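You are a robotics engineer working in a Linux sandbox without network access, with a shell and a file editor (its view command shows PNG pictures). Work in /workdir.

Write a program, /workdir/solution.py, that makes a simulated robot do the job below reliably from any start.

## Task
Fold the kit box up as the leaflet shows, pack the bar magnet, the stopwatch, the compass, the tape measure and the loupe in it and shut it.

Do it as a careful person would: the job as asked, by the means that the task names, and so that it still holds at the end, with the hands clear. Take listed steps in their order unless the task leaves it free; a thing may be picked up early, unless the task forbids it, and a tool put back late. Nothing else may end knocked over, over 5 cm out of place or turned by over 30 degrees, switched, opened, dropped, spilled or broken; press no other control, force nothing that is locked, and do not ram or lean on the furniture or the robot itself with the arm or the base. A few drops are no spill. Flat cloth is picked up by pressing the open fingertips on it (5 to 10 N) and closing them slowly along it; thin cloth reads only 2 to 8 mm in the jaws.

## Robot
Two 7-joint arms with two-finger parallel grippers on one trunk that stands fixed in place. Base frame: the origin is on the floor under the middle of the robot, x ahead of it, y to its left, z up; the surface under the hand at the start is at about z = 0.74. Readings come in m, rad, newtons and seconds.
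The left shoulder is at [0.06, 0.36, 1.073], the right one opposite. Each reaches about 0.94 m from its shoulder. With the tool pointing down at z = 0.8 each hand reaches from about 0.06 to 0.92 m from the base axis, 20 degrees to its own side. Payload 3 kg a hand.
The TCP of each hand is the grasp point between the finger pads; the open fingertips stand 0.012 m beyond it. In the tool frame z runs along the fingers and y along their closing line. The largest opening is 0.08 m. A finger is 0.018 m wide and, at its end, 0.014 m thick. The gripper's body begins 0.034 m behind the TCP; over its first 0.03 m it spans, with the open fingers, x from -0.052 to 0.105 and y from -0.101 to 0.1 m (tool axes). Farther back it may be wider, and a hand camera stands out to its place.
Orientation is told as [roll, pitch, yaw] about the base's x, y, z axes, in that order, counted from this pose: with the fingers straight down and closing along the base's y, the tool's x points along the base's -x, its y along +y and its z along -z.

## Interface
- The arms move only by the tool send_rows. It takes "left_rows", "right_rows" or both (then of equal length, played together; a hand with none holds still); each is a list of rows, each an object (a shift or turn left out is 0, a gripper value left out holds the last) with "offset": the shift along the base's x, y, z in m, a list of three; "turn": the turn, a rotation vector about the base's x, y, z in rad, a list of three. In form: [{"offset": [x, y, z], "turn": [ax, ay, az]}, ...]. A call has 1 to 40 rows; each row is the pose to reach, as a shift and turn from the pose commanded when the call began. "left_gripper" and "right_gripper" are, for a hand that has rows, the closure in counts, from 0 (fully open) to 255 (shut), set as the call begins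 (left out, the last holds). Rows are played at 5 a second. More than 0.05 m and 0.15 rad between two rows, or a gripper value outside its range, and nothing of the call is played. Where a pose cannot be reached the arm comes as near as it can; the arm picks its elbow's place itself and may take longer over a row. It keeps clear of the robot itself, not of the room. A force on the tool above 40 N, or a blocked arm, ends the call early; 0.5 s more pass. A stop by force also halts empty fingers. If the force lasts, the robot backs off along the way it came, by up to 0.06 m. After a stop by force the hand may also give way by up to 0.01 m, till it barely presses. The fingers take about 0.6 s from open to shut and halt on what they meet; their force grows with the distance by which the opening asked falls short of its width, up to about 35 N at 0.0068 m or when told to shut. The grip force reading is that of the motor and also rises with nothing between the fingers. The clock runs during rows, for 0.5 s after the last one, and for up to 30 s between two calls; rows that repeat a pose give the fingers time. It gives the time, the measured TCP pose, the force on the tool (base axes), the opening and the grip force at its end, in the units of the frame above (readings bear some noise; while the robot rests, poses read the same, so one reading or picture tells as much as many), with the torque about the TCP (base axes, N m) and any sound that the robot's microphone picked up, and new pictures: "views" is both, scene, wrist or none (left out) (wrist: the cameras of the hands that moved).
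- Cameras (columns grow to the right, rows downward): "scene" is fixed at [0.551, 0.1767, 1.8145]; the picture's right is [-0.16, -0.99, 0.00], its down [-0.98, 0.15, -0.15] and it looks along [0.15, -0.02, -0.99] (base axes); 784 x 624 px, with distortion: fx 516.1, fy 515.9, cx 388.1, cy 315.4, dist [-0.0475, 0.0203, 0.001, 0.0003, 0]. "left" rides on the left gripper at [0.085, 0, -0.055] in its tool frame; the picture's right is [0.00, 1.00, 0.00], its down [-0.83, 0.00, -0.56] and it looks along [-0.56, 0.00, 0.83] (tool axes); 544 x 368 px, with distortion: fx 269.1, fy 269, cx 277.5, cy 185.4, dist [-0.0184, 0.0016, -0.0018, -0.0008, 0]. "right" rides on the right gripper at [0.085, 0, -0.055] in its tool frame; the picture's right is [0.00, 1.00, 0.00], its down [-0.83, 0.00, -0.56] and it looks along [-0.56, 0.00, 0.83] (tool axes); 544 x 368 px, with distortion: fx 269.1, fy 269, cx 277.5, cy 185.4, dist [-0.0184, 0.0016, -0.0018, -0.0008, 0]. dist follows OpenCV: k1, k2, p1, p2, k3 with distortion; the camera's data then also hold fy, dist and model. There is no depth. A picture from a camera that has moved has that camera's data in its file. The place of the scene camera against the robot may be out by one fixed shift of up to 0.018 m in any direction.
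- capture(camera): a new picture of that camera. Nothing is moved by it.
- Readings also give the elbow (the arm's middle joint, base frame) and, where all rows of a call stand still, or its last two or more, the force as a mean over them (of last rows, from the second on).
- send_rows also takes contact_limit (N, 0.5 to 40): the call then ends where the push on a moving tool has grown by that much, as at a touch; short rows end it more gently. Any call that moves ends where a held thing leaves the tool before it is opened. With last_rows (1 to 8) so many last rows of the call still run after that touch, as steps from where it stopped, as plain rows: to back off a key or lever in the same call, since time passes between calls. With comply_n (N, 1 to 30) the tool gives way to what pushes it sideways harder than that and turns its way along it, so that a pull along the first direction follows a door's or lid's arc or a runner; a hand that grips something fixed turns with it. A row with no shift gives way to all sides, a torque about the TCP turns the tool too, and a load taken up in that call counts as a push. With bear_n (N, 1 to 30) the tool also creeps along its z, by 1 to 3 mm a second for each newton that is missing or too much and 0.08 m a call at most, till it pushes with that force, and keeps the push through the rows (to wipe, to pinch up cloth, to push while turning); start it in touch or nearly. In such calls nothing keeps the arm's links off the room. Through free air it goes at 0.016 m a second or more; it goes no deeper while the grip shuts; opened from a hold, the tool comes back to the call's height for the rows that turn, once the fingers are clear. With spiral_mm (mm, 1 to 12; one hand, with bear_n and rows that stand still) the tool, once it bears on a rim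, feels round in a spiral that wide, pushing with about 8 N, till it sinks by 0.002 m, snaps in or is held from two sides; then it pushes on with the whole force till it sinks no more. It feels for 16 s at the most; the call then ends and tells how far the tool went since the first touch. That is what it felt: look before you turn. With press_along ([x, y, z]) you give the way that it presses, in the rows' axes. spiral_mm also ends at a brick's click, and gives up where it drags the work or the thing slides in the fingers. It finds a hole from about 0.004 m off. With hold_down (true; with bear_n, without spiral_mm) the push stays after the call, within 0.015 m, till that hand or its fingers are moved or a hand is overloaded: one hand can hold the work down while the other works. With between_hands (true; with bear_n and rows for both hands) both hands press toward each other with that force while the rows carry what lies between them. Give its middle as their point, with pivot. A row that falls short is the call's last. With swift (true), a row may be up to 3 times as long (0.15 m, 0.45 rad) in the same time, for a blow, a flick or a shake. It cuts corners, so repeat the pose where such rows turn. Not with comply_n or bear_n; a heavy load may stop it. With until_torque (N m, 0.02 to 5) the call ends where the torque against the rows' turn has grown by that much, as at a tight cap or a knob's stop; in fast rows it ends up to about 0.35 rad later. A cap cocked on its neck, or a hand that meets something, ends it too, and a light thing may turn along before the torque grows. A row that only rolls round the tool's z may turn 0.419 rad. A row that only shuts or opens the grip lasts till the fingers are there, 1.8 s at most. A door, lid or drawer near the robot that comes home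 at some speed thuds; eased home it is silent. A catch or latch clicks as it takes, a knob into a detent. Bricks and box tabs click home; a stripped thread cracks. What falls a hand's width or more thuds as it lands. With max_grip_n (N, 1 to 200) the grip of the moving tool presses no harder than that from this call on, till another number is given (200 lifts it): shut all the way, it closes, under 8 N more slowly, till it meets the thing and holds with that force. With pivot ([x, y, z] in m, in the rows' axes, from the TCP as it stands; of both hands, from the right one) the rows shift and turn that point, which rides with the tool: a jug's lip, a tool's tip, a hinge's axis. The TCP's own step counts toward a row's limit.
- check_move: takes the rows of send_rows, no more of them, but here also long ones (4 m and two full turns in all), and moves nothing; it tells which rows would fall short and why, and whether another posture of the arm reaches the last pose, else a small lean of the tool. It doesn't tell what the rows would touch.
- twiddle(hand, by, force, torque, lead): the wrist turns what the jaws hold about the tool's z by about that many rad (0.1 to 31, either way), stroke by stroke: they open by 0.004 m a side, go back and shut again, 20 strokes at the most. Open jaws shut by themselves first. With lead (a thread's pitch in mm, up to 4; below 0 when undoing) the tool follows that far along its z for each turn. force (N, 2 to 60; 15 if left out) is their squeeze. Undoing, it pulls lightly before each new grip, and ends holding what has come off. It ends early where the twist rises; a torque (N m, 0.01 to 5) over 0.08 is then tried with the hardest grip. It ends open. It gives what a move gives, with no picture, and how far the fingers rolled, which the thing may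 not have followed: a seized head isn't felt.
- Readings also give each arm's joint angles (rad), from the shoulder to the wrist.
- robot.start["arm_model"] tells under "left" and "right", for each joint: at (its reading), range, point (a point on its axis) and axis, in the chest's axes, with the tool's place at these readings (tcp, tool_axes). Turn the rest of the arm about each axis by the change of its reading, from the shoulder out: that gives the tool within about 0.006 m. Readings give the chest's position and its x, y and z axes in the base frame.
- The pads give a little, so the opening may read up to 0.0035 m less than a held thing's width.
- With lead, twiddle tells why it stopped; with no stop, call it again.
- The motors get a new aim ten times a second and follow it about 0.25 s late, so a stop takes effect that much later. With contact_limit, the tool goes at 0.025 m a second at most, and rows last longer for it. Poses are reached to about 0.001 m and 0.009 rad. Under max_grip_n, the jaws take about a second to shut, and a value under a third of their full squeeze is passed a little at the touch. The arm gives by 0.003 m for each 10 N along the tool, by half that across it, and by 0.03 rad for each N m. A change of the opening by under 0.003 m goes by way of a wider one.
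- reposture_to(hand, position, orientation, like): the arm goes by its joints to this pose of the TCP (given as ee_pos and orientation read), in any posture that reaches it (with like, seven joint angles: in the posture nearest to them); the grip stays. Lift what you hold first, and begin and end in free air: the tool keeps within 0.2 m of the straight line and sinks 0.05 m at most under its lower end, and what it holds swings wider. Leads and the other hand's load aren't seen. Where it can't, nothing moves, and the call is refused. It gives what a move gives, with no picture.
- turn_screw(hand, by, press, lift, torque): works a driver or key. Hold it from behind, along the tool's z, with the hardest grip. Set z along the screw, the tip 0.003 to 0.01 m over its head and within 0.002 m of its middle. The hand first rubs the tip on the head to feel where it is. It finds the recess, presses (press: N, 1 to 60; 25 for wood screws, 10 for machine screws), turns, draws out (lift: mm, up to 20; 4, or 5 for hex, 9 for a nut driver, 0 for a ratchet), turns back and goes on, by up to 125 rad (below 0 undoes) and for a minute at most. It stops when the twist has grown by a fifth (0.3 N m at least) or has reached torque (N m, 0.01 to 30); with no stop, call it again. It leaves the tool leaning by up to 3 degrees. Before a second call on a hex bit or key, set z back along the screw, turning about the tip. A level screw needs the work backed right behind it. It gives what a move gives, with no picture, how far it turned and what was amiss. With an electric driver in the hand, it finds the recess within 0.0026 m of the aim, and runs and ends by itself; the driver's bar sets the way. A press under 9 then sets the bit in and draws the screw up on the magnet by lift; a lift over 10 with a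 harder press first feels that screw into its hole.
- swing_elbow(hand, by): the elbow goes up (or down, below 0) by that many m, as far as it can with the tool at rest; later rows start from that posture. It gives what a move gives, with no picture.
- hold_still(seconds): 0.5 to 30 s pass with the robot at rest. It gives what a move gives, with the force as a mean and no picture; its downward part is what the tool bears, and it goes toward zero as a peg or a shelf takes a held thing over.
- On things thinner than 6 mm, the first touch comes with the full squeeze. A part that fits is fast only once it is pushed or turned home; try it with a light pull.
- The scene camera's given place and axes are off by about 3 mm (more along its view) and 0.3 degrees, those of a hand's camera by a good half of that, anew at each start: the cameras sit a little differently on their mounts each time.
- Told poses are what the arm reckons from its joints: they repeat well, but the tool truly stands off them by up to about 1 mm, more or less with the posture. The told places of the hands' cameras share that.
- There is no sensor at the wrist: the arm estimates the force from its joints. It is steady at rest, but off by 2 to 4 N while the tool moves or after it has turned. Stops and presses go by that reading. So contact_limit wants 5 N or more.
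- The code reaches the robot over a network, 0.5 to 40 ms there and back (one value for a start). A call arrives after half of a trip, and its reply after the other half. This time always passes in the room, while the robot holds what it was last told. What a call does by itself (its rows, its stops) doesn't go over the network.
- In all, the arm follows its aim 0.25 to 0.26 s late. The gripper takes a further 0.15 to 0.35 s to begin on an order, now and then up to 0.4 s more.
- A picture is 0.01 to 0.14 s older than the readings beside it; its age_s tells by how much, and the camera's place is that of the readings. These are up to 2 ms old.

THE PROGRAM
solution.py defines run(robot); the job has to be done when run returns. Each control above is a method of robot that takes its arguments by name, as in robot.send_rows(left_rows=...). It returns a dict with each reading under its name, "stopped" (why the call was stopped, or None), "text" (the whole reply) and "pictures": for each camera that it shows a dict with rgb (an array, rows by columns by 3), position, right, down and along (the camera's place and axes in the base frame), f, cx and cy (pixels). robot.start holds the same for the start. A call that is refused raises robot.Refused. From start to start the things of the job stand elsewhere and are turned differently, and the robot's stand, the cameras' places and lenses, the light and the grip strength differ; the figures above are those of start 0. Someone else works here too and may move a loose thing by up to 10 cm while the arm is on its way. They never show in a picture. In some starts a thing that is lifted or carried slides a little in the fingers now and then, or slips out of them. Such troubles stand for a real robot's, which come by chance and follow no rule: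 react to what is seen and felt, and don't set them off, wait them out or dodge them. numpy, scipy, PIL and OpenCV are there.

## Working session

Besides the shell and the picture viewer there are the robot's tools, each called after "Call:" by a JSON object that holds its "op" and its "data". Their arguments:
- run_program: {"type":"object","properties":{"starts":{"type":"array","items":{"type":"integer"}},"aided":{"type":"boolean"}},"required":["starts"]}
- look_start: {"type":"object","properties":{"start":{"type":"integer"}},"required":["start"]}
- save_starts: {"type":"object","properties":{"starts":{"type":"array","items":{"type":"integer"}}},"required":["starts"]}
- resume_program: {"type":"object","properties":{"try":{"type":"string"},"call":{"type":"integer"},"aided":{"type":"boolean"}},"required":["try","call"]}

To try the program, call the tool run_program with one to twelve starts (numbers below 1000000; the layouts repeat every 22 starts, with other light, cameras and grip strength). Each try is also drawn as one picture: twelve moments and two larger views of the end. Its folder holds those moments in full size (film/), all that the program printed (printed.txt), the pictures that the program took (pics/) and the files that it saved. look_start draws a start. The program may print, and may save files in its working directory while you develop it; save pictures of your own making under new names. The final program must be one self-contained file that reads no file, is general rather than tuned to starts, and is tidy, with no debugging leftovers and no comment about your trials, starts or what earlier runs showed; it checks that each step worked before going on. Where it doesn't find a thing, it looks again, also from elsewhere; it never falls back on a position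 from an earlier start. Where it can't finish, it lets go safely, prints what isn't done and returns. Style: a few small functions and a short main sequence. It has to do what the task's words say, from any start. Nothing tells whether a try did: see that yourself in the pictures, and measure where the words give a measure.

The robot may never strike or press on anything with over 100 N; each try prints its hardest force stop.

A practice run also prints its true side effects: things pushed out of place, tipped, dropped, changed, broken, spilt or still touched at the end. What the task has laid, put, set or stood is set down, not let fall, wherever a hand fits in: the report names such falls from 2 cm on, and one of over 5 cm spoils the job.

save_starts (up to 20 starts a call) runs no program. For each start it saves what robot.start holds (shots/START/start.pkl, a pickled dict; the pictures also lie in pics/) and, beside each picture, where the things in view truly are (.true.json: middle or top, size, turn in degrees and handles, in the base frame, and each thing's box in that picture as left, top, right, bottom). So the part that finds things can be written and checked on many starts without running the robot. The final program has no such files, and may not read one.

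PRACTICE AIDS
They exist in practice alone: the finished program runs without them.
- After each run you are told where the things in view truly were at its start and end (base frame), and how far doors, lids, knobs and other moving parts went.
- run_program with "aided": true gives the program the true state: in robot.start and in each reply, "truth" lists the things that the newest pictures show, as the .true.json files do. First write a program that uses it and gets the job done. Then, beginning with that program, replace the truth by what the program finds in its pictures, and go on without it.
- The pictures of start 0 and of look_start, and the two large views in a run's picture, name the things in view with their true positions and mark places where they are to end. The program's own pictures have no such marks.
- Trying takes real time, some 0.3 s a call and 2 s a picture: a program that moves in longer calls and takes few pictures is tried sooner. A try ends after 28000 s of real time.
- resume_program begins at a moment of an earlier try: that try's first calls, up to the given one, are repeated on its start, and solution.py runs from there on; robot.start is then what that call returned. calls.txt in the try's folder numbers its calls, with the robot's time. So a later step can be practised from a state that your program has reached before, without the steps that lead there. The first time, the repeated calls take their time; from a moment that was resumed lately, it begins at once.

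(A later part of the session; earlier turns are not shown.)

Call:
{"op": "run_program", "data": {"starts": [129,130,131,132,133,134,135,123], "aided": true}}

```text
start 129: the program ran to its end; ended at 1002 s after 515 calls; force stops 0; side effects: none; picture: runs/052_start129/film.png
truly, at the start (base frame, m): kit box middle [0.701, 0.079, 0.741], turned -177.0 degrees; bar magnet middle [0.74, 0.335, 0.748], turned -92.0 degrees; kit box inside top [0.701, 0.077, 0.743], turned -177.0 degrees; stopwatch middle [0.914, -0.317, 0.748], turned -137.0 degrees; compass middle [0.656, 0.316, 0.748], turned -112.0 degrees; tape measure middle [0.809, 0.278, 0.749], turned -73.0 degrees; loupe middle [0.598, -0.346, 0.751], turned -89.0 degrees; kit box right lid wing middle [0.612, -0.139, 0.741], turned to 0.0 degrees (shut 90.0, open 0.0); kit box right back ear middle [0.595, -0.034, 0.741], turned to 0.0 degrees (shut 90.0, open 0.0); kit box lid middle [0.713, -0.13, 0.741], turned to 0.0 degrees (shut 90.0, open 0.0); kit box lid flap middle [0.719, -0.227, 0.741], turned to 0.0 degrees (shut 90.0, open 0.0); kit box back wall middle [0.707, -0.028, 0.741], turned to -0.0 degrees (shut 90.0, open 0.0); kit box inner wall middle [0.691, 0.243, 0.741], turned to -0.0 degrees (shut 90.0, open 0.0); kit box right front ear middle [0.582, 0.18, 0.741], turned to -0.0 degrees (shut 90.0, open 0.0); kit box wall top middle [0.692, 0.215, 0.741], turned to -0.0 degrees (shut 90.0, open 0.0); kit box left lid wing middle [0.815, -0.127, 0.741], turned to 0.0 degrees (shut 90.0, open 0.0)
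truly, at the end (base frame, m): kit box middle [0.631, 0.04, 0.741], turned -179.0 degrees; kit box wall top middle [0.63, 0.119, 0.793], turned to 88.8 degrees (shut 90.0, open 0.0); kit box lid flap middle [0.63, 0.11, 0.772], turned to 87.3 degrees (shut 90.0, open 0.0); kit box front wall middle [0.63, 0.122, 0.767], turned to 89.4 degrees (shut 90.0, open 0.0); kit box right front ear middle [0.573, 0.118, 0.767], turned to 89.6 degrees (shut 90.0, open 0.0); kit box inner wall middle [0.63, 0.115, 0.768], turned to 90.4 degrees (shut 90.0, open 0.0); kit box lid middle [0.631, 0.033, 0.793], turned to 92.4 degrees (shut 90.0, open 0.0); kit box back wall middle [0.632, -0.043, 0.767], turned to 87.5 degrees (shut 90.0, open 0.0); kit box right back ear middle [0.573, -0.039, 0.767], turned to 89.5 degrees (shut 90.0, open 0.0); kit box right lid wing middle [0.549, 0.035, 0.773], turned to 91.4 degrees (shut 90.0, open 0.0); kit box right side middle [0.544, 0.039, 0.767], turned to 89.3 degrees (shut 90.0, open 0.0); kit box left lid wing middle [0.712, 0.037, 0.773], turned to 91.9 degrees (shut 90.0, open 0.0); kit box left side middle [0.718, 0.041, 0.767], turned to 89.4 degrees (shut 90.0, open 0.0)
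truly, parts that move: kit box right lid wing turns from 90 (shut) to 0 (open) degrees: 0 at the start, 0 to 156.8 on the way, 91.4 at the end; kit box right back ear turns from 90 (shut) to 0 (open) degrees: 0 at the start, -33.6 to 156.7 on the way, 89.5 at the end; kit box lid turns from 90 (shut) to 0 (open) degrees: 0 at the start, -3.2 to 92.4 on the way, 92.4 at the end; kit box lid flap turns from 90 (shut) to 0 (open) degrees: 0 at the start, 0 to 137 on the way, 87.3 at the end; kit box back wall turns from 90 (shut) to 0 (open) degrees: -0 at the start, -0.5 to 90.5 on the way, 87.5 at the end; kit box inner wall turns from 90 (shut) to 0 (open) degrees: -0 at the start, -0 to 109.6 on the way, 90.4 at the end; kit box right front ear turns from 90 (shut) to 0 (open) degrees: -0 at the start, -33.6 to 155.4 on the way, 89.6 at the end; kit box wall top turns from 90 (shut) to 0 (open) degrees: -0 at the start, -0.3 to 97.3 on the way, 88.8 at the end
stopped in row 14 (left hand): the held thing left the tool; the commanded pose is now the measured one
stopped in row 15 (left hand): the held thing left the tool; the commanded pose is now the measured one
The box is folded, packed and shut.
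END t 1001.9 0.3699

start 130: the program ran to its end; ended at 931 s after 467 calls; force stops 0; side effects: none; picture: runs/052_start130/film.png
truly, at the start (base frame, m): kit box middle [0.707, 0.058, 0.741], turned -172.0 degrees; bar magnet middle [0.771, 0.351, 0.748], turned -81.0 degrees; kit box inside top [0.707, 0.056, 0.743], turned -172.0 degrees; stopwatch middle [0.885, -0.347, 0.748], turned -85.0 degrees; compass middle [0.563, 0.272, 0.748], turned -89.0 degrees; tape measure middle [0.825, 0.31, 0.749], turned -90.0 degrees; loupe middle [0.705, -0.367, 0.751], turned -36.0 degrees; kit box right lid wing middle [0.635, -0.167, 0.741], turned to 0.0 degrees (shut 90.0, open 0.0); kit box right back ear middle [0.61, -0.063, 0.741], turned to 0.0 degrees (shut 90.0, open 0.0); kit box right front ear middle [0.581, 0.149, 0.741], turned to -0.0 degrees (shut 90.0, open 0.0); kit box right side middle [0.596, 0.042, 0.741], turned to 0.0 degrees (shut 90.0, open 0.0); kit box lid middle [0.735, -0.15, 0.741], turned to 0.0 degrees (shut 90.0, open 0.0); kit box back wall middle [0.721, -0.049, 0.741], turned to -0.0 degrees (shut 90.0, open 0.0); kit box inner wall middle [0.685, 0.221, 0.741], turned to -0.0 degrees (shut 90.0, open 0.0); kit box lid flap middle [0.748, -0.246, 0.741], turned to 0.0 degrees (shut 90.0, open 0.0); kit box wall top middle [0.689, 0.192, 0.741], turned to -0.0 degrees (shut 90.0, open 0.0)
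truly, at the end (base frame, m): kit box middle [0.63, 0.042, 0.741], turned 180.0 degrees; kit box wall top middle [0.631, 0.121, 0.793], turned to 89.2 degrees (shut 90.0, open 0.0); kit box lid flap middle [0.631, 0.112, 0.772], turned to 87.3 degrees (shut 90.0, open 0.0); kit box front wall middle [0.631, 0.124, 0.767], turned to 89.4 degrees (shut 90.0, open 0.0); kit box right front ear middle [0.573, 0.121, 0.767], turned to 89.6 degrees (shut 90.0, open 0.0); kit box inner wall middle [0.631, 0.117, 0.767], turned to 90.0 degrees (shut 90.0, open 0.0); kit box lid middle [0.63, 0.035, 0.793], turned to 92.4 degrees (shut 90.0, open 0.0); kit box right lid wing middle [0.549, 0.038, 0.773], turned to 92.4 degrees (shut 90.0, open 0.0); kit box back wall middle [0.63, -0.041, 0.767], turned to 87.5 degrees (shut 90.0, open 0.0); kit box right side middle [0.544, 0.042, 0.767], turned to 89.3 degrees (shut 90.0, open 0.0); kit box right back ear middle [0.572, -0.036, 0.767], turned to 89.5 degrees (shut 90.0, open 0.0); kit box left lid wing middle [0.711, 0.038, 0.773], turned to 92.8 degrees (shut 90.0, open 0.0); kit box left side middle [0.717, 0.042, 0.767], turned to 89.5 degrees (shut 90.0, open 0.0); box leaflet middle [1.012, 0.134, 0.873], turned -101.0 degrees
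truly, parts that move: kit box right lid wing turns from 90 (shut) to 0 (open) degrees: 0 at the start, 0 to 158.6 on the way, 92.4 at the end; kit box right back ear turns from 90 (shut) to 0 (open) degrees: 0 at the start, -36.5 to 157.5 on the way, 89.5 at the end; kit box right front ear turns from 90 (shut) to 0 (open) degrees: -0 at the start, -36.5 to 157.2 on the way, 89.6 at the end; kit box right side turns from 90 (shut) to 0 (open) degrees: 0 at the start, 0 to 148.9 on the way, 89.3 at the end; kit box lid turns from 90 (shut) to 0 (open) degrees: 0 at the start, -3.2 to 92.4 on the way, 92.4 at the end; kit box back wall turns from 90 (shut) to 0 (open) degrees: -0 at the start, -0.6 to 90.5 on the way, 87.5 at the end; kit box inner wall turns from 90 (shut) to 0 (open) degrees: -0 at the start, -0 to 108.6 on the way, 90 at the end; kit box lid flap turns from 90 (shut) to 0 (open) degrees: 0 at the start, 0 to 137 on the way, 87.3 at the end
The box is folded, packed and shut.
END t 930.7 0.37

start 131: the program ran to its end; ended at 1039 s after 508 calls; force stops 0; side effects: none; picture: runs/052_start131/film.png
truly, at the start (base frame, m): kit box middle [0.716, 0.028, 0.741], turned -177.0 degrees; bar magnet middle [0.724, 0.341, 0.748], turned -102.0 degrees; kit box inside top [0.716, 0.026, 0.743], turned -177.0 degrees; stopwatch middle [0.928, -0.306, 0.748], turned -134.0 degrees; compass middle [0.584, 0.251, 0.748], turned -62.0 degrees; tape measure middle [0.836, 0.289, 0.749], turned -85.0 degrees; loupe middle [0.619, -0.338, 0.751], turned -105.0 degrees; kit box right lid wing middle [0.625, -0.19, 0.741], turned to 0.0 degrees (shut 90.0, open 0.0); kit box right back ear middle [0.609, -0.085, 0.741], turned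 to 0.0 degrees (shut 90.0, open 0.0); kit box lid middle [0.726, -0.181, 0.741], turned to 0.0 degrees (shut 90.0, open 0.0); kit box lid flap middle [0.731, -0.279, 0.741], turned to 0.0 degrees (shut 90.0, open 0.0); kit box back wall middle [0.721, -0.08, 0.741], turned to -0.0 degrees (shut 90.0, open 0.0); kit box right side middle [0.604, 0.022, 0.741], turned to 0.0 degrees (shut 90.0, open 0.0); kit box left lid wing middle [0.828, -0.18, 0.741], turned to 0.0 degrees (shut 90.0, open 0.0); kit box right front ear middle [0.598, 0.129, 0.741], turned to -0.0 degrees (shut 90.0, open 0.0); kit box left back ear middle [0.833, -0.073, 0.741], turned to 0.0 degrees (shut 90.0, open 0.0)
truly, at the end (base frame, m): kit box middle [0.629, 0.041, 0.741], turned -180.0 degrees; kit box wall top middle [0.628, 0.119, 0.793], turned to 89.3 degrees (shut 90.0, open 0.0); kit box lid flap middle [0.628, 0.111, 0.772], turned to 87.3 degrees (shut 90.0, open 0.0); kit box front wall middle [0.628, 0.122, 0.767], turned to 89.4 degrees (shut 90.0, open 0.0); kit box right front ear middle [0.571, 0.119, 0.767], turned to 89.6 degrees (shut 90.0, open 0.0); kit box inner wall middle [0.628, 0.115, 0.767], turned to 89.9 degrees (shut 90.0, open 0.0); kit box lid middle [0.629, 0.033, 0.793], turned to 92.4 degrees (shut 90.0, open 0.0); kit box back wall middle [0.629, -0.042, 0.767], turned to 87.5 degrees (shut 90.0, open 0.0); kit box right lid wing middle [0.547, 0.036, 0.773], turned to 91.6 degrees (shut 90.0, open 0.0); kit box right back ear middle [0.571, -0.038, 0.767], turned to 89.5 degrees (shut 90.0, open 0.0); kit box right side middle [0.542, 0.04, 0.767], turned to 89.3 degrees (shut 90.0, open 0.0); kit box left lid wing middle [0.71, 0.037, 0.773],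 turned to 92.0 degrees (shut 90.0, open 0.0); kit box left side middle [0.716, 0.041, 0.767], turned to 89.6 degrees (shut 90.0, open 0.0)
truly, parts that move: kit box right lid wing turns from 90 (shut) to 0 (open) degrees: 0 at the start, 0 to 156.9 on the way, 91.6 at the end; kit box right back ear turns from 90 (shut) to 0 (open) degrees: 0 at the start, -36 to 156.9 on the way, 89.5 at the end; kit box lid turns from 90 (shut) to 0 (open) degrees: 0 at the start, -3.2 to 92.4 on the way, 92.4 at the end; kit box lid flap turns from 90 (shut) to 0 (open) degrees: 0 at the start, 0 to 134.9 on the way, 87.3 at the end; kit box back wall turns from 90 (shut) to 0 (open) degrees: -0 at the start, -0.4 to 90.5 on the way, 87.5 at the end; kit box right side turns from 90 (shut) to 0 (open) degrees: 0 at the start, 0 to 148.8 on the way, 89.3 at the end; kit box left lid wing turns from 90 (shut) to 0 (open) degrees: 0 at the start, 0 to 158 on the way, 92 at the end; kit box right front ear turns from 90 (shut) to 0 (open) degrees: -0 at the start, -36.1 to 155.3 on the way, 89.6 at the end
The box is folded, packed and shut.
END t 1038.4 0.369

start 132: the program ran to its end; ended at 953 s after 475 calls; force stops 0; side effects: none; picture: runs/052_start132/film.png
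truly, at the start (base frame, m): kit box middle [0.732, 0.029, 0.741], turned 177.0 degrees; bar magnet middle [0.75, 0.37, 0.748], turned -79.0 degrees; kit box inside top [0.732, 0.027, 0.743], turned 177.0 degrees; stopwatch middle [0.815, -0.362, 0.748], turned -69.0 degrees; compass middle [0.585, 0.304, 0.748], turned -109.0 degrees; tape measure middle [0.905, 0.254, 0.749], turned -109.0 degrees; loupe middle [0.684, -0.37, 0.751], turned -77.0 degrees; kit box right lid wing middle [0.62, -0.179, 0.741], turned to 0.0 degrees (shut 90.0, open 0.0); kit box right back ear middle [0.615, -0.073, 0.741], turned to 0.0 degrees (shut 90.0, open 0.0); kit box lid middle [0.722, -0.18, 0.741], turned to 0.0 degrees (shut 90.0, open 0.0); kit box lid flap middle [0.717, -0.278, 0.741], turned to 0.0 degrees (shut 90.0, open 0.0); kit box right front ear middle [0.625, 0.142, 0.741], turned to -0.0 degrees (shut 90.0, open 0.0); kit box back wall middle [0.727, -0.078, 0.741], turned to -0.0 degrees (shut 90.0, open 0.0); kit box right side middle [0.62, 0.034, 0.741], turned to 0.0 degrees (shut 90.0, open 0.0); kit box inner wall middle [0.74, 0.193, 0.741], turned to -0.0 degrees (shut 90.0, open 0.0); kit box left lid wing middle [0.824, -0.188, 0.741], turned to 0.0 degrees (shut 90.0, open 0.0)
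truly, at the end (base frame, m): kit box middle [0.629, 0.042, 0.741], turned -180.0 degrees; kit box wall top middle [0.628, 0.12, 0.793], turned to 89.1 degrees (shut 90.0, open 0.0); kit box lid flap middle [0.628, 0.112, 0.772], turned to 87.3 degrees (shut 90.0, open 0.0); kit box front wall middle [0.628, 0.123, 0.767], turned to 89.4 degrees (shut 90.0, open 0.0); kit box right front ear middle [0.571, 0.12, 0.767], turned to 89.6 degrees (shut 90.0, open 0.0); kit box inner wall middle [0.628, 0.116, 0.767], turned to 90.1 degrees (shut 90.0, open 0.0); kit box lid middle [0.629, 0.034, 0.793], turned to 92.4 degrees (shut 90.0, open 0.0); kit box right lid wing middle [0.548, 0.037, 0.773], turned to 92.8 degrees (shut 90.0, open 0.0); kit box back wall middle [0.629, -0.041, 0.767], turned to 87.5 degrees (shut 90.0, open 0.0); kit box right back ear middle [0.571, -0.037, 0.767], turned to 89.4 degrees (shut 90.0, open 0.0); kit box right side middle [0.542, 0.041, 0.767], turned to 89.3 degrees (shut 90.0, open 0.0); kit box left lid wing middle [0.71, 0.038, 0.773], turned to 92.1 degrees (shut 90.0, open 0.0); kit box left side middle [0.715, 0.042, 0.767], turned to 89.7 degrees (shut 90.0, open 0.0)
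truly, parts that move: kit box right lid wing turns from 90 (shut) to 0 (open) degrees: 0 at the start, 0 to 159 on the way, 92.8 at the end; kit box right back ear turns from 90 (shut) to 0 (open) degrees: 0 at the start, -35.2 to 157 on the way, 89.4 at the end; kit box lid turns from 90 (shut) to 0 (open) degrees: 0 at the start, -3.2 to 92.4 on the way, 92.4 at the end; kit box lid flap turns from 90 (shut) to 0 (open) degrees: 0 at the start, 0 to 136.1 on the way, 87.3 at the end; kit box right front ear turns from 90 (shut) to 0 (open) degrees: -0 at the start, -35.2 to 157.7 on the way, 89.6 at the end; kit box back wall turns from 90 (shut) to 0 (open) degrees: -0 at the start, -0.5 to 90.5 on the way, 87.5 at the end; kit box right side turns from 90 (shut) to 0 (open) degrees: 0 at the start, 0 to 148.6 on the way, 89.3 at the end; kit box inner wall turns from 90 (shut) to 0 (open) degrees: -0 at the start, -0 to 107.4 on the way, 90.1 at the end
The box is folded, packed and shut.
END t 952.9 0.3691

start 133: the program ran to its end; ended at 966 s after 489 calls; force stops 0; side effects: none; picture: runs/052_start133/film.png
truly, at the start (base frame, m): kit box middle [0.699, 0.036, 0.741], turned -170.0 degrees; bar magnet middle [0.72, 0.322, 0.748], turned -92.0 degrees; kit box inside top [0.699, 0.034, 0.743], turned -170.0 degrees; stopwatch middle [0.887, -0.325, 0.748], turned -69.0 degrees; compass middle [0.622, 0.347, 0.748], turned -53.0 degrees; tape measure middle [0.923, 0.312, 0.749], turned -56.0 degrees; loupe middle [0.814, -0.362, 0.751], turned -105.0 degrees; kit box inner wall middle [0.67, 0.198, 0.741], turned to -0.0 degrees (shut 90.0, open 0.0); kit box wall top middle [0.675, 0.17, 0.741], turned to -0.0 degrees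 (shut 90.0, open 0.0); kit box right lid wing middle [0.636, -0.191, 0.741], turned to 0.0 degrees (shut 90.0, open 0.0); kit box right back ear middle [0.607, -0.089, 0.741], turned to 0.0 degrees (shut 90.0, open 0.0); kit box front wall middle [0.68, 0.142, 0.741], turned to -0.0 degrees (shut 90.0, open 0.0); kit box right front ear middle [0.57, 0.122, 0.741], turned to -0.0 degrees (shut 90.0, open 0.0); kit box lid middle [0.735, -0.17, 0.741], turned to 0.0 degrees (shut 90.0, open 0.0); kit box back wall middle [0.718, -0.07, 0.741], turned to -0.0 degrees (shut 90.0, open 0.0); kit box left front ear middle [0.791, 0.161, 0.741], turned to -0.0 degrees (shut 90.0, open 0.0)
truly, at the end (base frame, m): kit box middle [0.63, 0.042, 0.741], turned 180.0 degrees; kit box wall top middle [0.63, 0.12, 0.793], turned to 89.4 degrees (shut 90.0, open 0.0); kit box lid flap middle [0.63, 0.112, 0.772], turned to 87.3 degrees (shut 90.0, open 0.0); kit box front wall middle [0.63, 0.124, 0.767], turned to 89.4 degrees (shut 90.0, open 0.0); kit box right front ear middle [0.572, 0.12, 0.767], turned to 89.6 degrees (shut 90.0, open 0.0); kit box inner wall middle [0.63, 0.116, 0.767], turned to 89.8 degrees (shut 90.0, open 0.0); kit box lid middle [0.63, 0.035, 0.793], turned to 92.4 degrees (shut 90.0, open 0.0); kit box right lid wing middle [0.548, 0.038, 0.773], turned to 92.1 degrees (shut 90.0, open 0.0); kit box back wall middle [0.629, -0.041, 0.767], turned to 87.5 degrees (shut 90.0, open 0.0); kit box right back ear middle [0.571, -0.036, 0.767], turned to 89.5 degrees (shut 90.0, open 0.0); kit box right side middle [0.543, 0.042, 0.767], turned to 89.3 degrees (shut 90.0, open 0.0); kit box left side middle [0.716, 0.041, 0.767], turned to 89.5 degrees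 (shut 90.0, open 0.0)
truly, parts that move: kit box inner wall turns from 90 (shut) to 0 (open) degrees: -0 at the start, -0 to 102.5 on the way, 89.8 at the end; kit box wall top turns from 90 (shut) to 0 (open) degrees: -0 at the start, -0.4 to 96.9 on the way, 89.4 at the end; kit box right lid wing turns from 90 (shut) to 0 (open) degrees: 0 at the start, 0 to 158 on the way, 92.1 at the end; kit box right back ear turns from 90 (shut) to 0 (open) degrees: 0 at the start, -30 to 156.2 on the way, 89.5 at the end; kit box front wall turns from 90 (shut) to 0 (open) degrees: -0 at the start, -0 to 91.2 on the way, 89.4 at the end; kit box right front ear turns from 90 (shut) to 0 (open) degrees: -0 at the start, -30 to 156.5 on the way, 89.6 at the end; kit box lid turns from 90 (shut) to 0 (open) degrees: 0 at the start, -3.3 to 92.4 on the way, 92.4 at the end; kit box back wall turns from 90 (shut) to 0 (open) degrees: -0 at the start, -0.1 to 90.5 on the way, 87.5 at the end
the grip on the stopwatch missed
The box is folded, packed and shut.
END t 965.6 0.372

start 134: the program ran to its end; ended at 966 s after 492 calls; force stops 0; side effects: none; picture: runs/052_start134/film.png
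truly, at the start (base frame, m): kit box middle [0.683, 0.041, 0.741], turned -173.0 degrees; bar magnet middle [0.732, 0.306, 0.748], turned -75.0 degrees; kit box inside top [0.683, 0.04, 0.743], turned -173.0 degrees; stopwatch middle [0.804, -0.338, 0.748], turned -79.0 degrees; compass middle [0.624, 0.341, 0.748], turned -118.0 degrees; tape measure middle [0.839, 0.218, 0.749], turned -108.0 degrees; loupe middle [0.574, -0.287, 0.751], turned -33.0 degrees; kit box inner wall middle [0.664, 0.205, 0.741], turned to -0.0 degrees (shut 90.0, open 0.0); kit box right front ear middle [0.559, 0.135, 0.741], turned to -0.0 degrees (shut 90.0, open 0.0); kit box right lid wing middle [0.606, -0.182, 0.741], turned to 0.0 degrees (shut 90.0, open 0.0); kit box lid middle [0.707, -0.167, 0.741], turned to 0.0 degrees (shut 90.0, open 0.0); kit box wall top middle [0.667, 0.177, 0.741], turned to -0.0 degrees (shut 90.0, open 0.0); kit box right back ear middle [0.584, -0.078, 0.741], turned to 0.0 degrees (shut 90.0, open 0.0); kit box back wall middle [0.695, -0.065, 0.741], turned to -0.0 degrees (shut 90.0, open 0.0); kit box front wall middle [0.67, 0.148, 0.741], turned to -0.0 degrees (shut 90.0, open 0.0); kit box lid flap middle [0.718, -0.263, 0.741], turned to 0.0 degrees (shut 90.0, open 0.0)
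truly, at the end (base frame, m): kit box middle [0.63, 0.04, 0.741], turned -180.0 degrees; kit box wall top middle [0.629, 0.119, 0.793], turned to 89.0 degrees (shut 90.0, open 0.0); kit box lid flap middle [0.629, 0.111, 0.772], turned to 87.3 degrees (shut 90.0, open 0.0); kit box front wall middle [0.629, 0.122, 0.767], turned to 89.4 degrees (shut 90.0, open 0.0); kit box right front ear middle [0.572, 0.119, 0.767], turned to 89.6 degrees (shut 90.0, open 0.0); kit box inner wall middle [0.629, 0.115, 0.767], turned to 90.2 degrees (shut 90.0, open 0.0); kit box lid middle [0.63, 0.033, 0.793], turned to 92.4 degrees (shut 90.0, open 0.0); kit box back wall middle [0.63, -0.042, 0.767], turned to 87.5 degrees (shut 90.0, open 0.0); kit box right lid wing middle [0.548, 0.036, 0.773], turned to 91.5 degrees (shut 90.0, open 0.0); kit box right back ear middle [0.572, -0.038, 0.767], turned to 89.5 degrees (shut 90.0, open 0.0); kit box right side middle [0.543, 0.04, 0.767], turned to 89.3 degrees (shut 90.0, open 0.0); kit box left lid wing middle [0.711, 0.037, 0.773], turned to 92.0 degrees (shut 90.0, open 0.0); kit box left side middle [0.716, 0.041, 0.767], turned to 89.8 degrees (shut 90.0, open 0.0)
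truly, parts that move: kit box inner wall turns from 90 (shut) to 0 (open) degrees: -0 at the start, -0 to 109 on the way, 90.2 at the end; kit box right front ear turns from 90 (shut) to 0 (open) degrees: -0 at the start, -28.4 to 156.6 on the way, 89.6 at the end; kit box right lid wing turns from 90 (shut) to 0 (open) degrees: 0 at the start, 0 to 157.1 on the way, 91.5 at the end; kit box lid turns from 90 (shut) to 0 (open) degrees: 0 at the start, -3.2 to 92.4 on the way, 92.4 at the end; kit box wall top turns from 90 (shut) to 0 (open) degrees: -0 at the start, -0.3 to 97 on the way, 89 at the end; kit box right back ear turns from 90 (shut) to 0 (open) degrees: 0 at the start, -28.4 to 159 on the way, 89.5 at the end; kit box back wall turns from 90 (shut) to 0 (open) degrees: -0 at the start, -0.2 to 90.5 on the way, 87.5 at the end; kit box front wall turns from 90 (shut) to 0 (open) degrees: -0 at the start, -0 to 91.2 on the way, 89.4 at the end
The box is folded, packed and shut.
END t 965.9 0.3722

start 135: the program ran to its end; ended at 1102 s after 549 calls; force stops 0; side effects: none; picture: runs/052_start135/film.png
truly, at the start (base frame, m): kit box middle [0.707, 0.058, 0.741], turned 180.0 degrees; bar magnet middle [0.751, 0.314, 0.748], turned -99.0 degrees; kit box inside top [0.707, 0.056, 0.743], turned 180.0 degrees; stopwatch middle [0.9, -0.26, 0.748], turned -95.0 degrees; compass middle [0.571, 0.253, 0.748], turned -77.0 degrees; tape measure middle [0.854, 0.247, 0.749], turned -108.0 degrees; loupe middle [0.601, -0.345, 0.751], turned -84.0 degrees; kit box lid flap middle [0.705, -0.249, 0.741], turned to 0.0 degrees (shut 90.0, open 0.0); kit box right lid wing middle [0.604, -0.154, 0.741], turned to 0.0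 degrees (shut 90.0, open 0.0); kit box lid middle [0.705, -0.152, 0.741], turned to 0.0 degrees (shut 90.0, open 0.0); kit box left lid wing middle [0.807, -0.156, 0.741], turned to 0.0 degrees (shut 90.0, open 0.0); kit box right back ear middle [0.594, -0.048, 0.741], turned to 0.0 degrees (shut 90.0, open 0.0); kit box back wall middle [0.706, -0.05, 0.741], turned to -0.0 degrees (shut 90.0, open 0.0); kit box inner wall middle [0.708, 0.222, 0.741], turned to -0.0 degrees (shut 90.0, open 0.0); kit box right front ear middle [0.595, 0.166, 0.741], turned to -0.0 degrees (shut 90.0, open 0.0); kit box wall top middle [0.708, 0.194, 0.741], turned to -0.0 degrees (shut 90.0, open 0.0)
truly, at the end (base frame, m): kit box middle [0.63, 0.042, 0.741], turned -180.0 degrees; kit box wall top middle [0.63, 0.121, 0.793], turned to 89.5 degrees (shut 90.0, open 0.0); kit box lid flap middle [0.63, 0.112, 0.772], turned to 87.3 degrees (shut 90.0, open 0.0); kit box front wall middle [0.63, 0.124, 0.767], turned to 89.4 degrees (shut 90.0, open 0.0); kit box right front ear middle [0.572, 0.12, 0.767], turned to 89.6 degrees (shut 90.0, open 0.0); kit box inner wall middle [0.63, 0.117, 0.767], turned to 89.7 degrees (shut 90.0, open 0.0); kit box lid middle [0.63, 0.035, 0.793], turned to 92.4 degrees (shut 90.0, open 0.0); kit box right lid wing middle [0.549, 0.038, 0.773], turned to 91.6 degrees (shut 90.0, open 0.0); kit box back wall middle [0.63, -0.041, 0.767], turned to 87.5 degrees (shut 90.0, open 0.0); kit box right back ear middle [0.572, -0.037, 0.767], turned to 89.5 degrees (shut 90.0, open 0.0); kit box right side middle [0.543, 0.042, 0.767], turned to 89.3 degrees (shut 90.0, open 0.0); kit box left lid wing middle [0.711, 0.038, 0.773], turned to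 92.6 degrees (shut 90.0, open 0.0); kit box left side middle [0.717, 0.042, 0.767], turned to 89.5 degrees (shut 90.0, open 0.0)
truly, parts that move: kit box lid flap turns from 90 (shut) to 0 (open) degrees: 0 at the start, 0 to 135.9 on the way, 87.3 at the end; kit box right lid wing turns from 90 (shut) to 0 (open) degrees: 0 at the start, 0 to 156.8 on the way, 91.6 at the end; kit box lid turns from 90 (shut) to 0 (open) degrees: 0 at the start, -3.2 to 92.4 on the way, 92.4 at the end; kit box left lid wing turns from 90 (shut) to 0 (open) degrees: 0 at the start, 0 to 158.9 on the way, 92.6 at the end; kit box right back ear turns from 90 (shut) to 0 (open) degrees: 0 at the start, -35.2 to 157.3 on the way, 89.5 at the end; kit box back wall turns from 90 (shut) to 0 (open) degrees: -0 at the start, -0.9 to 90.5 on the way, 87.5 at the end; kit box inner wall turns from 90 (shut) to 0 (open) degrees: -0 at the start, -0 to 107.1 on the way, 89.7 at the end; kit box right front ear turns from 90 (shut) to 0 (open) degrees: -0 at the start, -35.2 to 155.4 on the way, 89.6 at the end
The box is folded, packed and shut.
END t 1101.5 0.3732

start 123: the program ran to its end; ended at 972 s after 489 calls; force stops 0; side effects: none; picture: runs/052_start123/film.png
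truly, at the start (base frame, m): kit box middle [0.722, 0.06, 0.741], turned 164.0 degrees; bar magnet middle [0.772, 0.343, 0.748], turned -95.0 degrees; kit box inside top [0.721, 0.058, 0.743], turned 164.0 degrees; stopwatch middle [0.926, -0.273, 0.748], turned -68.0 degrees; compass middle [0.657, 0.292, 0.748], turned -59.0 degrees; tape measure middle [0.837, 0.272, 0.749], turned -98.0 degrees; loupe middle [0.804, -0.294, 0.751], turned -47.0 degrees; kit box lid middle [0.664, -0.142, 0.741], turned to 0.0 degrees (shut 90.0, open 0.0); kit box right lid wing middle [0.565, -0.117, 0.741], turned to 0.0 degrees (shut 90.0, open 0.0); kit box lid flap middle [0.637, -0.235, 0.741], turned to 0.0 degrees (shut 90.0, open 0.0); kit box back wall middle [0.692, -0.044, 0.741], turned to -0.0 degrees (shut 90.0, open 0.0); kit box left lid wing middle [0.761, -0.173, 0.741], turned to 0.0 degrees (shut 90.0, open 0.0); kit box right back ear middle [0.585, -0.012, 0.742], turned to 0.0 degrees (shut 90.0, open 0.0); kit box left back ear middle [0.8, -0.074, 0.742], turned to 0.0 degrees (shut 90.0, open 0.0); kit box right front ear middle [0.644, 0.194, 0.741], turned to -0.0 degrees (shut 90.0, open 0.0); kit box right side middle [0.614, 0.091, 0.741], turned to -0.0 degrees (shut 90.0, open 0.0)
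truly, at the end (base frame, m): kit box middle [0.628, 0.042, 0.741], turned -180.0 degrees; kit box wall top middle [0.628, 0.121, 0.793], turned to 89.7 degrees (shut 90.0, open 0.0); kit box lid flap middle [0.628, 0.112, 0.772], turned to 87.3 degrees (shut 90.0, open 0.0); kit box front wall middle [0.628, 0.124, 0.767], turned to 89.4 degrees (shut 90.0, open 0.0); kit box right front ear middle [0.571, 0.12, 0.767], turned to 89.6 degrees (shut 90.0, open 0.0); kit box inner wall middle [0.628, 0.117, 0.767], turned to 89.5 degrees (shut 90.0, open 0.0); kit box lid middle [0.628, 0.035, 0.793], turned to 92.4 degrees (shut 90.0, open 0.0); kit box right lid wing middle [0.546, 0.038, 0.773], turned to 90.4 degrees (shut 90.0, open 0.0); kit box back wall middle [0.628, -0.041, 0.767], turned to 87.5 degrees (shut 90.0, open 0.0); kit box right back ear middle [0.57, -0.036, 0.767], turned to 89.5 degrees (shut 90.0, open 0.0); kit box right side middle [0.541, 0.042, 0.767], turned to 89.3 degrees (shut 90.0, open 0.0); kit box left lid wing middle [0.71, 0.038, 0.773], turned to 92.3 degrees (shut 90.0, open 0.0); kit box left side middle [0.715, 0.042, 0.767], turned to 89.4 degrees (shut 90.0, open 0.0); box leaflet middle [0.979, 0.109, 0.873], turned -90.0 degrees
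truly, parts that move: kit box lid turns from 90 (shut) to 0 (open) degrees: 0 at the start, -3.2 to 92.4 on the way, 92.4 at the end; kit box right lid wing turns from 90 (shut) to 0 (open) degrees: 0 at the start, 0 to 155.2 on the way, 90.4 at the end; kit box lid flap turns from 90 (shut) to 0 (open) degrees: 0 at the start, 0 to 133.5 on the way, 87.3 at the end; kit box back wall turns from 90 (shut) to 0 (open) degrees: -0 at the start, -0.1 to 90.5 on the way, 87.5 at the end; kit box left lid wing turns from 90 (shut) to 0 (open) degrees: 0 at the start, 0 to 158.9 on the way, 92.3 at the end; kit box right back ear turns from 90 (shut) to 0 (open) degrees: 0 at the start, -30 to 156.9 on the way, 89.5 at the end; kit box left back ear turns from 90 (shut) to 0 (open) degrees: 0 at the start, -26.8 to 158.7 on the way, 89.4 at the end; kit box right front ear turns from 90 (shut) to 0 (open) degrees: -0 at the start, -30.1 to 157.1 on the way, 89.6 at the end
The box is folded, packed and shut.
END t 972.3 0.3451
```

```bash
cd /workdir; cat lg.py; python3 lg.py 052 129 | cut -c1-220
```

```text
"""lg.py RUN [start] : short log (steps repeated, odd lines)"""
import sys,glob,re,collections
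for d in sorted(glob.glob(f'/workdir/runs/{sys.argv[1]}_start'+(sys.argv[2] if len(sys.argv)>2 else '*'))):
    L=open(d+'/log.txt').read().split('\n'); c=collections.Counter(int(l.split()[1]) for l in L if l.startswith('=='))
    print('#',d.split('/')[-1],' '.join(f'{k}x{v}' for k,v in c.items() if v!={12:6,11:2,2:2}.get(k,1)),'last',max(c))
    step=None
    for l in L:
        if l.startswith('=='): step=l.split()[1]
        elif l.startswith('   !') and 'click, click' not in l and not (step=='7' and 'held thing' in l) or l.startswith('   REF') or (l and not l.startswith(' ')) or 'arrived False' in l: print('  ',step,l.strip()[:170])
    print('  ',[l for l in L if l.startswith('  see')][-1][:200])
# 052_start129 12x9 last 14
   12 ! 378 send_rows ['stopped in row 14 (left hand): the held thing left the tool; the commanded pose is now the measured one']
   12 stopped in row 14 (left hand): the held thing left the tool; the commanded pose is now the measured one
   12 ! 397 send_rows ['stopped in row 15 (left hand): the held thing left the tool; the commanded pose is now the measured one']
   12 stopped in row 15 (left hand): the held thing left the tool; the commanded pose is now the measured one
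   14 The box is folded, packed and shut.
   14 END t 1001.9 0.3699
     see 515 elb 0.29 fit 0.99 box [632.   41.2   0.2] err [ 1.   1.2 -0.8] tilt 0 bac=89 lid=91 | true NFE=90 FFE=90 NBE=90 fro=89 top=89 inn=90 bac=88 lid=92 fla=87
```

View /workdir/runs/052_start129/film.png

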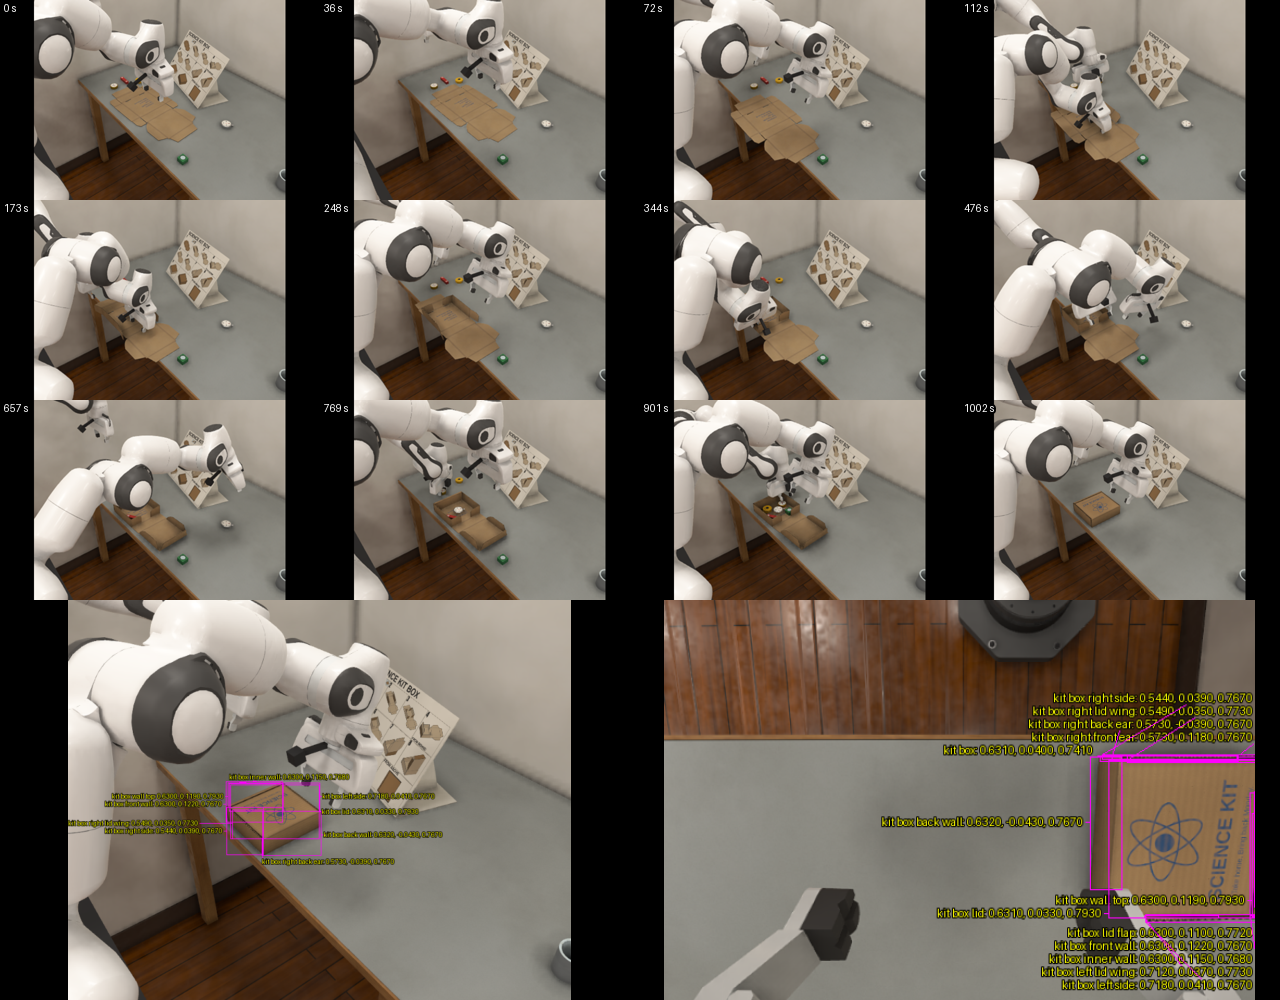

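```bash
cd /workdir; awk '/^== 12/{p=1} /^== 13/{p=0} p' runs/052_start129/log.txt | grep -v '^     [0-9]* l .* | r ' | cut -c1-200 | sed -n 30,110p
```

```text
== 12 pack the five things (call 342, t=683) emax 0.347
  see 348 elb 0.35 fit 0.99 box [631.4  38.1   0.6] err [ 1.4  1.1 -0.4] tilt 0  | true 
  things 348 bar (583,3) e-1,0 stop(820,-322) e-3,2 comp(658,319) e2,3 tape(814,279) e5,1 loup(599,-347) e1,-1
     351 r [ 819.8 -322.7  251.1] F[-2.3  2.8 -3.3] g80.0
     352 r [ 820.1 -322.2   88.5] F[-1.9  3.2 -3. ] g80.0
  things 354 stop(819,-324) e-4,-0
     356 r [ 819.7 -324.5   87.1] F[-1.8  2.9 -2.7] g68.0
     357 r [ 819.2 -324.8   17.2] F[-0.5  0.7  0.5] g68.0
     358 r [ 819.2 -324.8   17.2] F[-0.2  0.6  0.1] g48.1
  carry 358 right [ 819.1 -324.8    5.2  -42.     0.1    0.5] gap 48.1 -> [637.4  33.1  12.   -7.4   0.    0. ] box [ 6. -5.]
     359 r [636.8  33.7  83.7] F[ 0.3 -0.7  0.3] g47.5
     360 r [638.3  33.1  24.1] F[ 0.6 -0.1  0. ] g47.5
     361 r [638.4  33.1  24.2] F[0.5 0.  0.5] g57.5
     362 r [637.9  33.1  93.5] F[-0.3 -0.5 -0.8] g57.5
== 12 pack the five things (call 362, t=720) emax 0.348
  see 367 elb 0.35 fit 0.99 box [631.4  38.    0.7] err [ 1.4  1.  -0.3] tilt 0  | true 
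  things 367 bar (584,3) e-0,-0 stop(634,35) e-6,2 comp(658,319) e2,3 tape(814,279) e5,1 loup(600,-348) e2,-2
     370 l [656.9 319.  252.5] F[-0.5 -1.1 -0.2] g79.9
     371 l [658.3 318.9  87.6] F[ 0.5 -2.3  0.5] g79.9
  things 373 comp(658,315) e2,-1
     375 l [657.6 314.1  87.5] F[ 0.  -1.1 -2. ] g62.9
     376 l [657.6 314.8  16.6] F[-0.4  0.5  2.7] g62.9
     377 l [657.6 314.7  16.6] F[-0.2  0.7  2.4] g43.4
  carry 377 left [657.6 314.7   4.6 -44.7  -0.1   0.1] gap 43.4 -> [683.2  61.6  12.    7.7   0.    0. ] box [52. 23.]
   ! 378 send_rows ['stopped in row 14 (left hand): the held thing left the tool; the commanded pose is now the measured one']
     378 l [670.2 191.7  79. ] F[-1.4 -3.2  0.7] g0.0
stopped in row 14 (left hand): the held thing left the tool; the commanded pose is now the measured one
     379 l [670.6 193.3  78.8] F[-2.2 -3.2  2.1] g52.6
     380 l [670.5 193.3 149.1] F[-1.9 -1.6  1.1] g52.6
== 12 pack the five things (call 380, t=748) emax 0.348
  see 386 elb 0.35 fit 0.99 box [631.   37.8   0.7] err [ 1.   0.8 -0.3] tilt 0  | true 
  things 386 bar (584,3) e-0,0 stop(634,35) e-6,2 comp(665,238) e1,1 tape(812,278) e3,0 loup(600,-347) e2,-1
     389 l [664.4 238.3 252.2] F[-1.5  1.6  1.1] g79.6
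     390 l [666.1 238.2  86.9] F[ 0.5 -0.2  1.2] g79.6
  things 392 comp(665,235) e1,-2
     394 l [664.9 235.3  86.6] F[0.3 0.  0.6] g62.6
     395 l [663.9 235.3  17.1] F[ 0.9  0.3 -1. ] g62.6
     396 l [663.9 235.3  17.2] F[ 1.   0.3 -1.4] g43.2
  carry 396 left [663.9 235.3   5.2 -60.    0.1   0.1] gap 43.2 -> [682.7  61.4  12.    7.7   0.    0. ] box [52. 23.]
   ! 397 send_rows ['stopped in row 15 (left hand): the held thing left the tool; the commanded pose is now the measured one']
     397 l [675.  132.7  83. ] F[-1.1 -0.2  0.5] g0.0
stopped in row 15 (left hand): the held thing left the tool; the commanded pose is now the measured one
     398 l [674.7 133.1  83.4] F[-0.6 -0.8  0.9] g52.4
     399 l [674.6 133.  153.3] F[-1.4 -0.6  1.5] g52.4
== 12 pack the five things (call 399, t=777) emax 0.350
  see 405 elb 0.35 fit 0.99 box [631.5  37.9   0.5] err [ 1.5  0.9 -0.5] tilt 0  | true 
  things 405 bar (584,2) e0,-1 stop(636,35) e-4,2 comp(663,163) e2,1 tape(813,279) e4,1 loup(600,-348) e2,-2
     408 l [662.8 162.4 252.1] F[-0.2 -0.6 -0.3] g80.0
     409 l [663.  163.6  92.9] F[-1.2  0.5  2.5] g80.0
  things 411 comp(662,160) e1,-2
     413 l [662.5 160.4  92.7] F[-0.7 -2.9  1.9] g63.0
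     414 l [661.8 160.4  22.5] F[-0.6  3.4 -1. ] g63.0
     415 l [661.8 160.4  22.5] F[-0.2  3.3 -1.2] g42.7
  carry 415 left [661.8 160.4  10.5 -75.   -0.2  -0.1] gap 42.7 -> [683.3  61.4  13.5   7.5   0.    0. ] box [52. 23.]
     416 l [683.7  60.9  89. ] F[-1.7  2.1 -1.6] g42.7
     417 l [682.8  61.5  25.9] F[ 3.  -0.4  2.1] g42.7
     418 l [682.8  61.6  25. ] F[ 1.2 -0.6  1.7] g51.7
     419 l [682.6  61.4  94.6] F[-0.7 -0.4  1.1] g51.7
== 12 pack the five things (call 419, t=811) emax 0.352
  see 425 elb 0.35 fit 0.99 box [632.   42.4   2. ] err [ 1.   1.4 -0. ] tilt 0  | true 
  things 425 bar (586,5) e-0,-0 stop(635,38) e-6,2 comp(684,67) e1,1 tape(814,279) e5,1 loup(600,-347) e2,-1
     428 l [814.4 278.9 252.5] F[-0.2  1.2  0.7] g79.7
     429 l [814.7 279.   87.4] F[2.6 1.9 0.4] g79.7
  things 431 tape(811,276) e2,-2
     433 l [810.8 275.6  86.9] F[ 1.5  0.9 -0.1] g65.7
     434 l [810.9 276.5  16.7] F[-0.7  0.6  0.2] g65.7
     435 l [810.8 276.5  16.6] F[-0.4  0.9  0.3] g46.0
  carry 435 left [810.8 276.5   4.6 -46.9   0.2   0.2] gap 46.0 -> [597.7  78.2  12.  -71.    0.    0. ] box [-33.  37.]
     436 l [597.9  77.4  83.9] F[ 0.5  0.3 -0.3] g46.0
     437 l [597.6  78.   24.5] F[-2.1  0.4  0.6] g46.0
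     438 l [597.7  78.   24.4] F[-1.6  0.3  0.8] g55.0
     439 l [597.1  78.8  94.2] F[-0.2 -0.6 -0.2] g55.0
== 12 pack the five things (call 439, t=846) emax 0.349
  see 445 elb 0.35 fit 0.99 box [630.9  42.4   2.3] err [1.9 1.4 0.3] tilt 0  | true 
  things 445 bar (585,5) e-0,-0 stop(635,38) e-5,2 comp(683,67) e1,0 tape(598,81) e1,1 loup(600,-347) e2,-1
     448 r [ 600.1 -347.3  251.8] F[ 0.3 -2.   1.6] g80.0
     449 r [ 599.4 -347.1   87.3] F[ 0.  -3.5  1. ] g80.0
  things 451 loup(599,-346) e1,-0
     453 r [ 598.9 -346.3   87.2] F[ 0.5  0.3 -1.3] g52.0
     454 r [ 599.2 -345.6   16.3] F[-0.9 -0.6  0.7] g52.0
     455 r [ 599.4 -345.6   16.3] F[-0.8 -0.9  1.1] g33.6
```

```bash
cd /workdir; python3 lg.py 052 | cut -c1-200 | grep -v 'see \|END\|folded, packed'; awk '/^== 12/{p=1} /^== 13/{p=0} p' runs/052_start133/log.txt | grep -v '^     [0-9]* l .* | r ' | cut -c1-200 | sed -n 12,50p
```

```text
# 052_start123 2x4 12x7 last 14
# 052_start129 12x9 last 14
   12 ! 378 send_rows ['stopped in row 14 (left hand): the held thing left the tool; the commanded pose is now the measured one']
   12 stopped in row 14 (left hand): the held thing left the tool; the commanded pose is now the measured one
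   12 ! 397 send_rows ['stopped in row 15 (left hand): the held thing left the tool; the commanded pose is now the measured one']
   12 stopped in row 15 (left hand): the held thing left the tool; the commanded pose is now the measured one
# 052_start130 12x7 last 14
# 052_start131 1x2 5x2 12x7 last 14
# 052_start132 2x3 12x7 last 14
# 052_start133 12x8 last 14
   12 the grip on the stopwatch missed
# 052_start134 1x2 12x7 last 14
# 052_start135 1x2 2x3 5x3 12x8 last 14
     316 l [584.5   5.5  24. ] F[-1.6 -1.  -0.5] g18.0
     317 l [584.5   5.6  23.8] F[ 0.4 -0.8 -0.8] g24.8
     318 l [583.9   5.9  93.3] F[-1.3 -0.3 -2. ] g24.8
== 12 pack the five things (call 318, t=644) emax 0.354
  see 323 elb 0.35 fit 0.99 box [632.1  40.9  -0.2] err [ 3.1 -0.1 -0.2] tilt 0  | true 
  things 323 bar (584,4) e0,-1 stop(884,-329) e-3,-4 comp(623,348) e1,1 tape(927,312) e4,-0 loup(817,-363) e3,-1
     325 r [ 880.8 -329.4  251.9] F[ 0.7  1.1 -2.4] g79.7
     326 r [ 880.7 -330.9   90.5] F[-0.1 -0.5 -2.9] g79.7
  things 328 stop(882,-329) e-5,-4
     330 r [ 878.6 -329.1   88.2] F[ 0.5 -0.6 -2.2] g67.6
     331 r [ 879.3 -330.3   19.4] F[0.3 1.5 1.5] g67.6
     332 r [ 879.4 -330.4   19.4] F[-0.7  1.7  0.4] g0.0
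     333 r [ 879.4 -330.4   19.4] F[-0.5  1.9  0.4] g67.9
the grip on the stopwatch missed
     334 l [590.3 190.4 352.9] F[-2.3  0.9  1.3] g80.0
     335 r [ 846.9 -191.7  136.6] F[ 1.2  0.9 -0.6] g67.9
     336 l [590.  190.1 353.1] F[-1.5 -2.   0. ] g80.0
     337 r [ 846.6 -189.9  142.3] F[ 0.3 -0.5  0.5] g67.9
== 12 pack the five things (call 337, t=676) emax 0.347
  see 342 elb 0.35 fit 0.99 box [632.4  40.5  -0.4] err [ 3.4 -0.5 -0.4] tilt 0  | true 
  things 342 bar (585,4) e1,-1 stop(813,-270) e-2,-4 comp(623,348) e1,1 tape(923,311) e-0,-1 loup(817,-364) e3,-2
     345 r [ 812.9 -270.5  252.5] F[-0.9  0.   0.2] g79.7
     346 r [ 812.7 -269.2   87.2] F[0.9 0.6 1. ] g79.7
  things 348 stop(811,-270) e-4,-4
     350 r [ 811.4 -270.1   86.6] F[-0.3  0.9 -0.8] g67.9
     351 r [ 810.6 -269.7   17. ] F[ 1.1  0.  -0.9] g67.9
     352 r [ 810.6 -269.7   16.9] F[1.  0.5 0.2] g48.4
  carry 352 right [ 810.6 -269.7    4.9   42.3   -0.1   -0.1] gap 48.4 -> [638.4  35.5  12.   -8.4   0.    0. ] box [ 6. -5.]
     353 r [638.1  35.4  79. ] F[-0.7 -1.7 -0.7] g48.4
     354 r [638.9  35.3  24.4] F[-0.9  0.4  4.3] g48.4
     355 r [638.9  35.2  24.1] F[0.3 0.8 4.5] g57.3
     356 r [638.   35.3  93.7] F[ 0.  -0.4  0.4] g57.3
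== 12 pack the five things (call 356, t=710) emax 0.347
  see 360 elb 0.35 fit 0.99 box [631.9  40.9  -0.1] err [ 2.9 -0.1 -0.1] tilt 0  | true 
  things 360 bar (585,4) e1,-1 stop(641,34) e-3,1 comp(623,348) e1,1 tape(925,312) e2,-0 loup(817,-364) e3,-2
     363 l [622.9 347.6 252.3] F[-1.4 -3.  -0.4] g80.0
     364 l [623.4 348.4  86.9] F[-1.  -1.5 -1.3] g80.0
  things 366 comp(623,348) e1,1
     368 l [623.1 347.5  86.8] F[-1.2 -0.3 -0.1] g62.9
```

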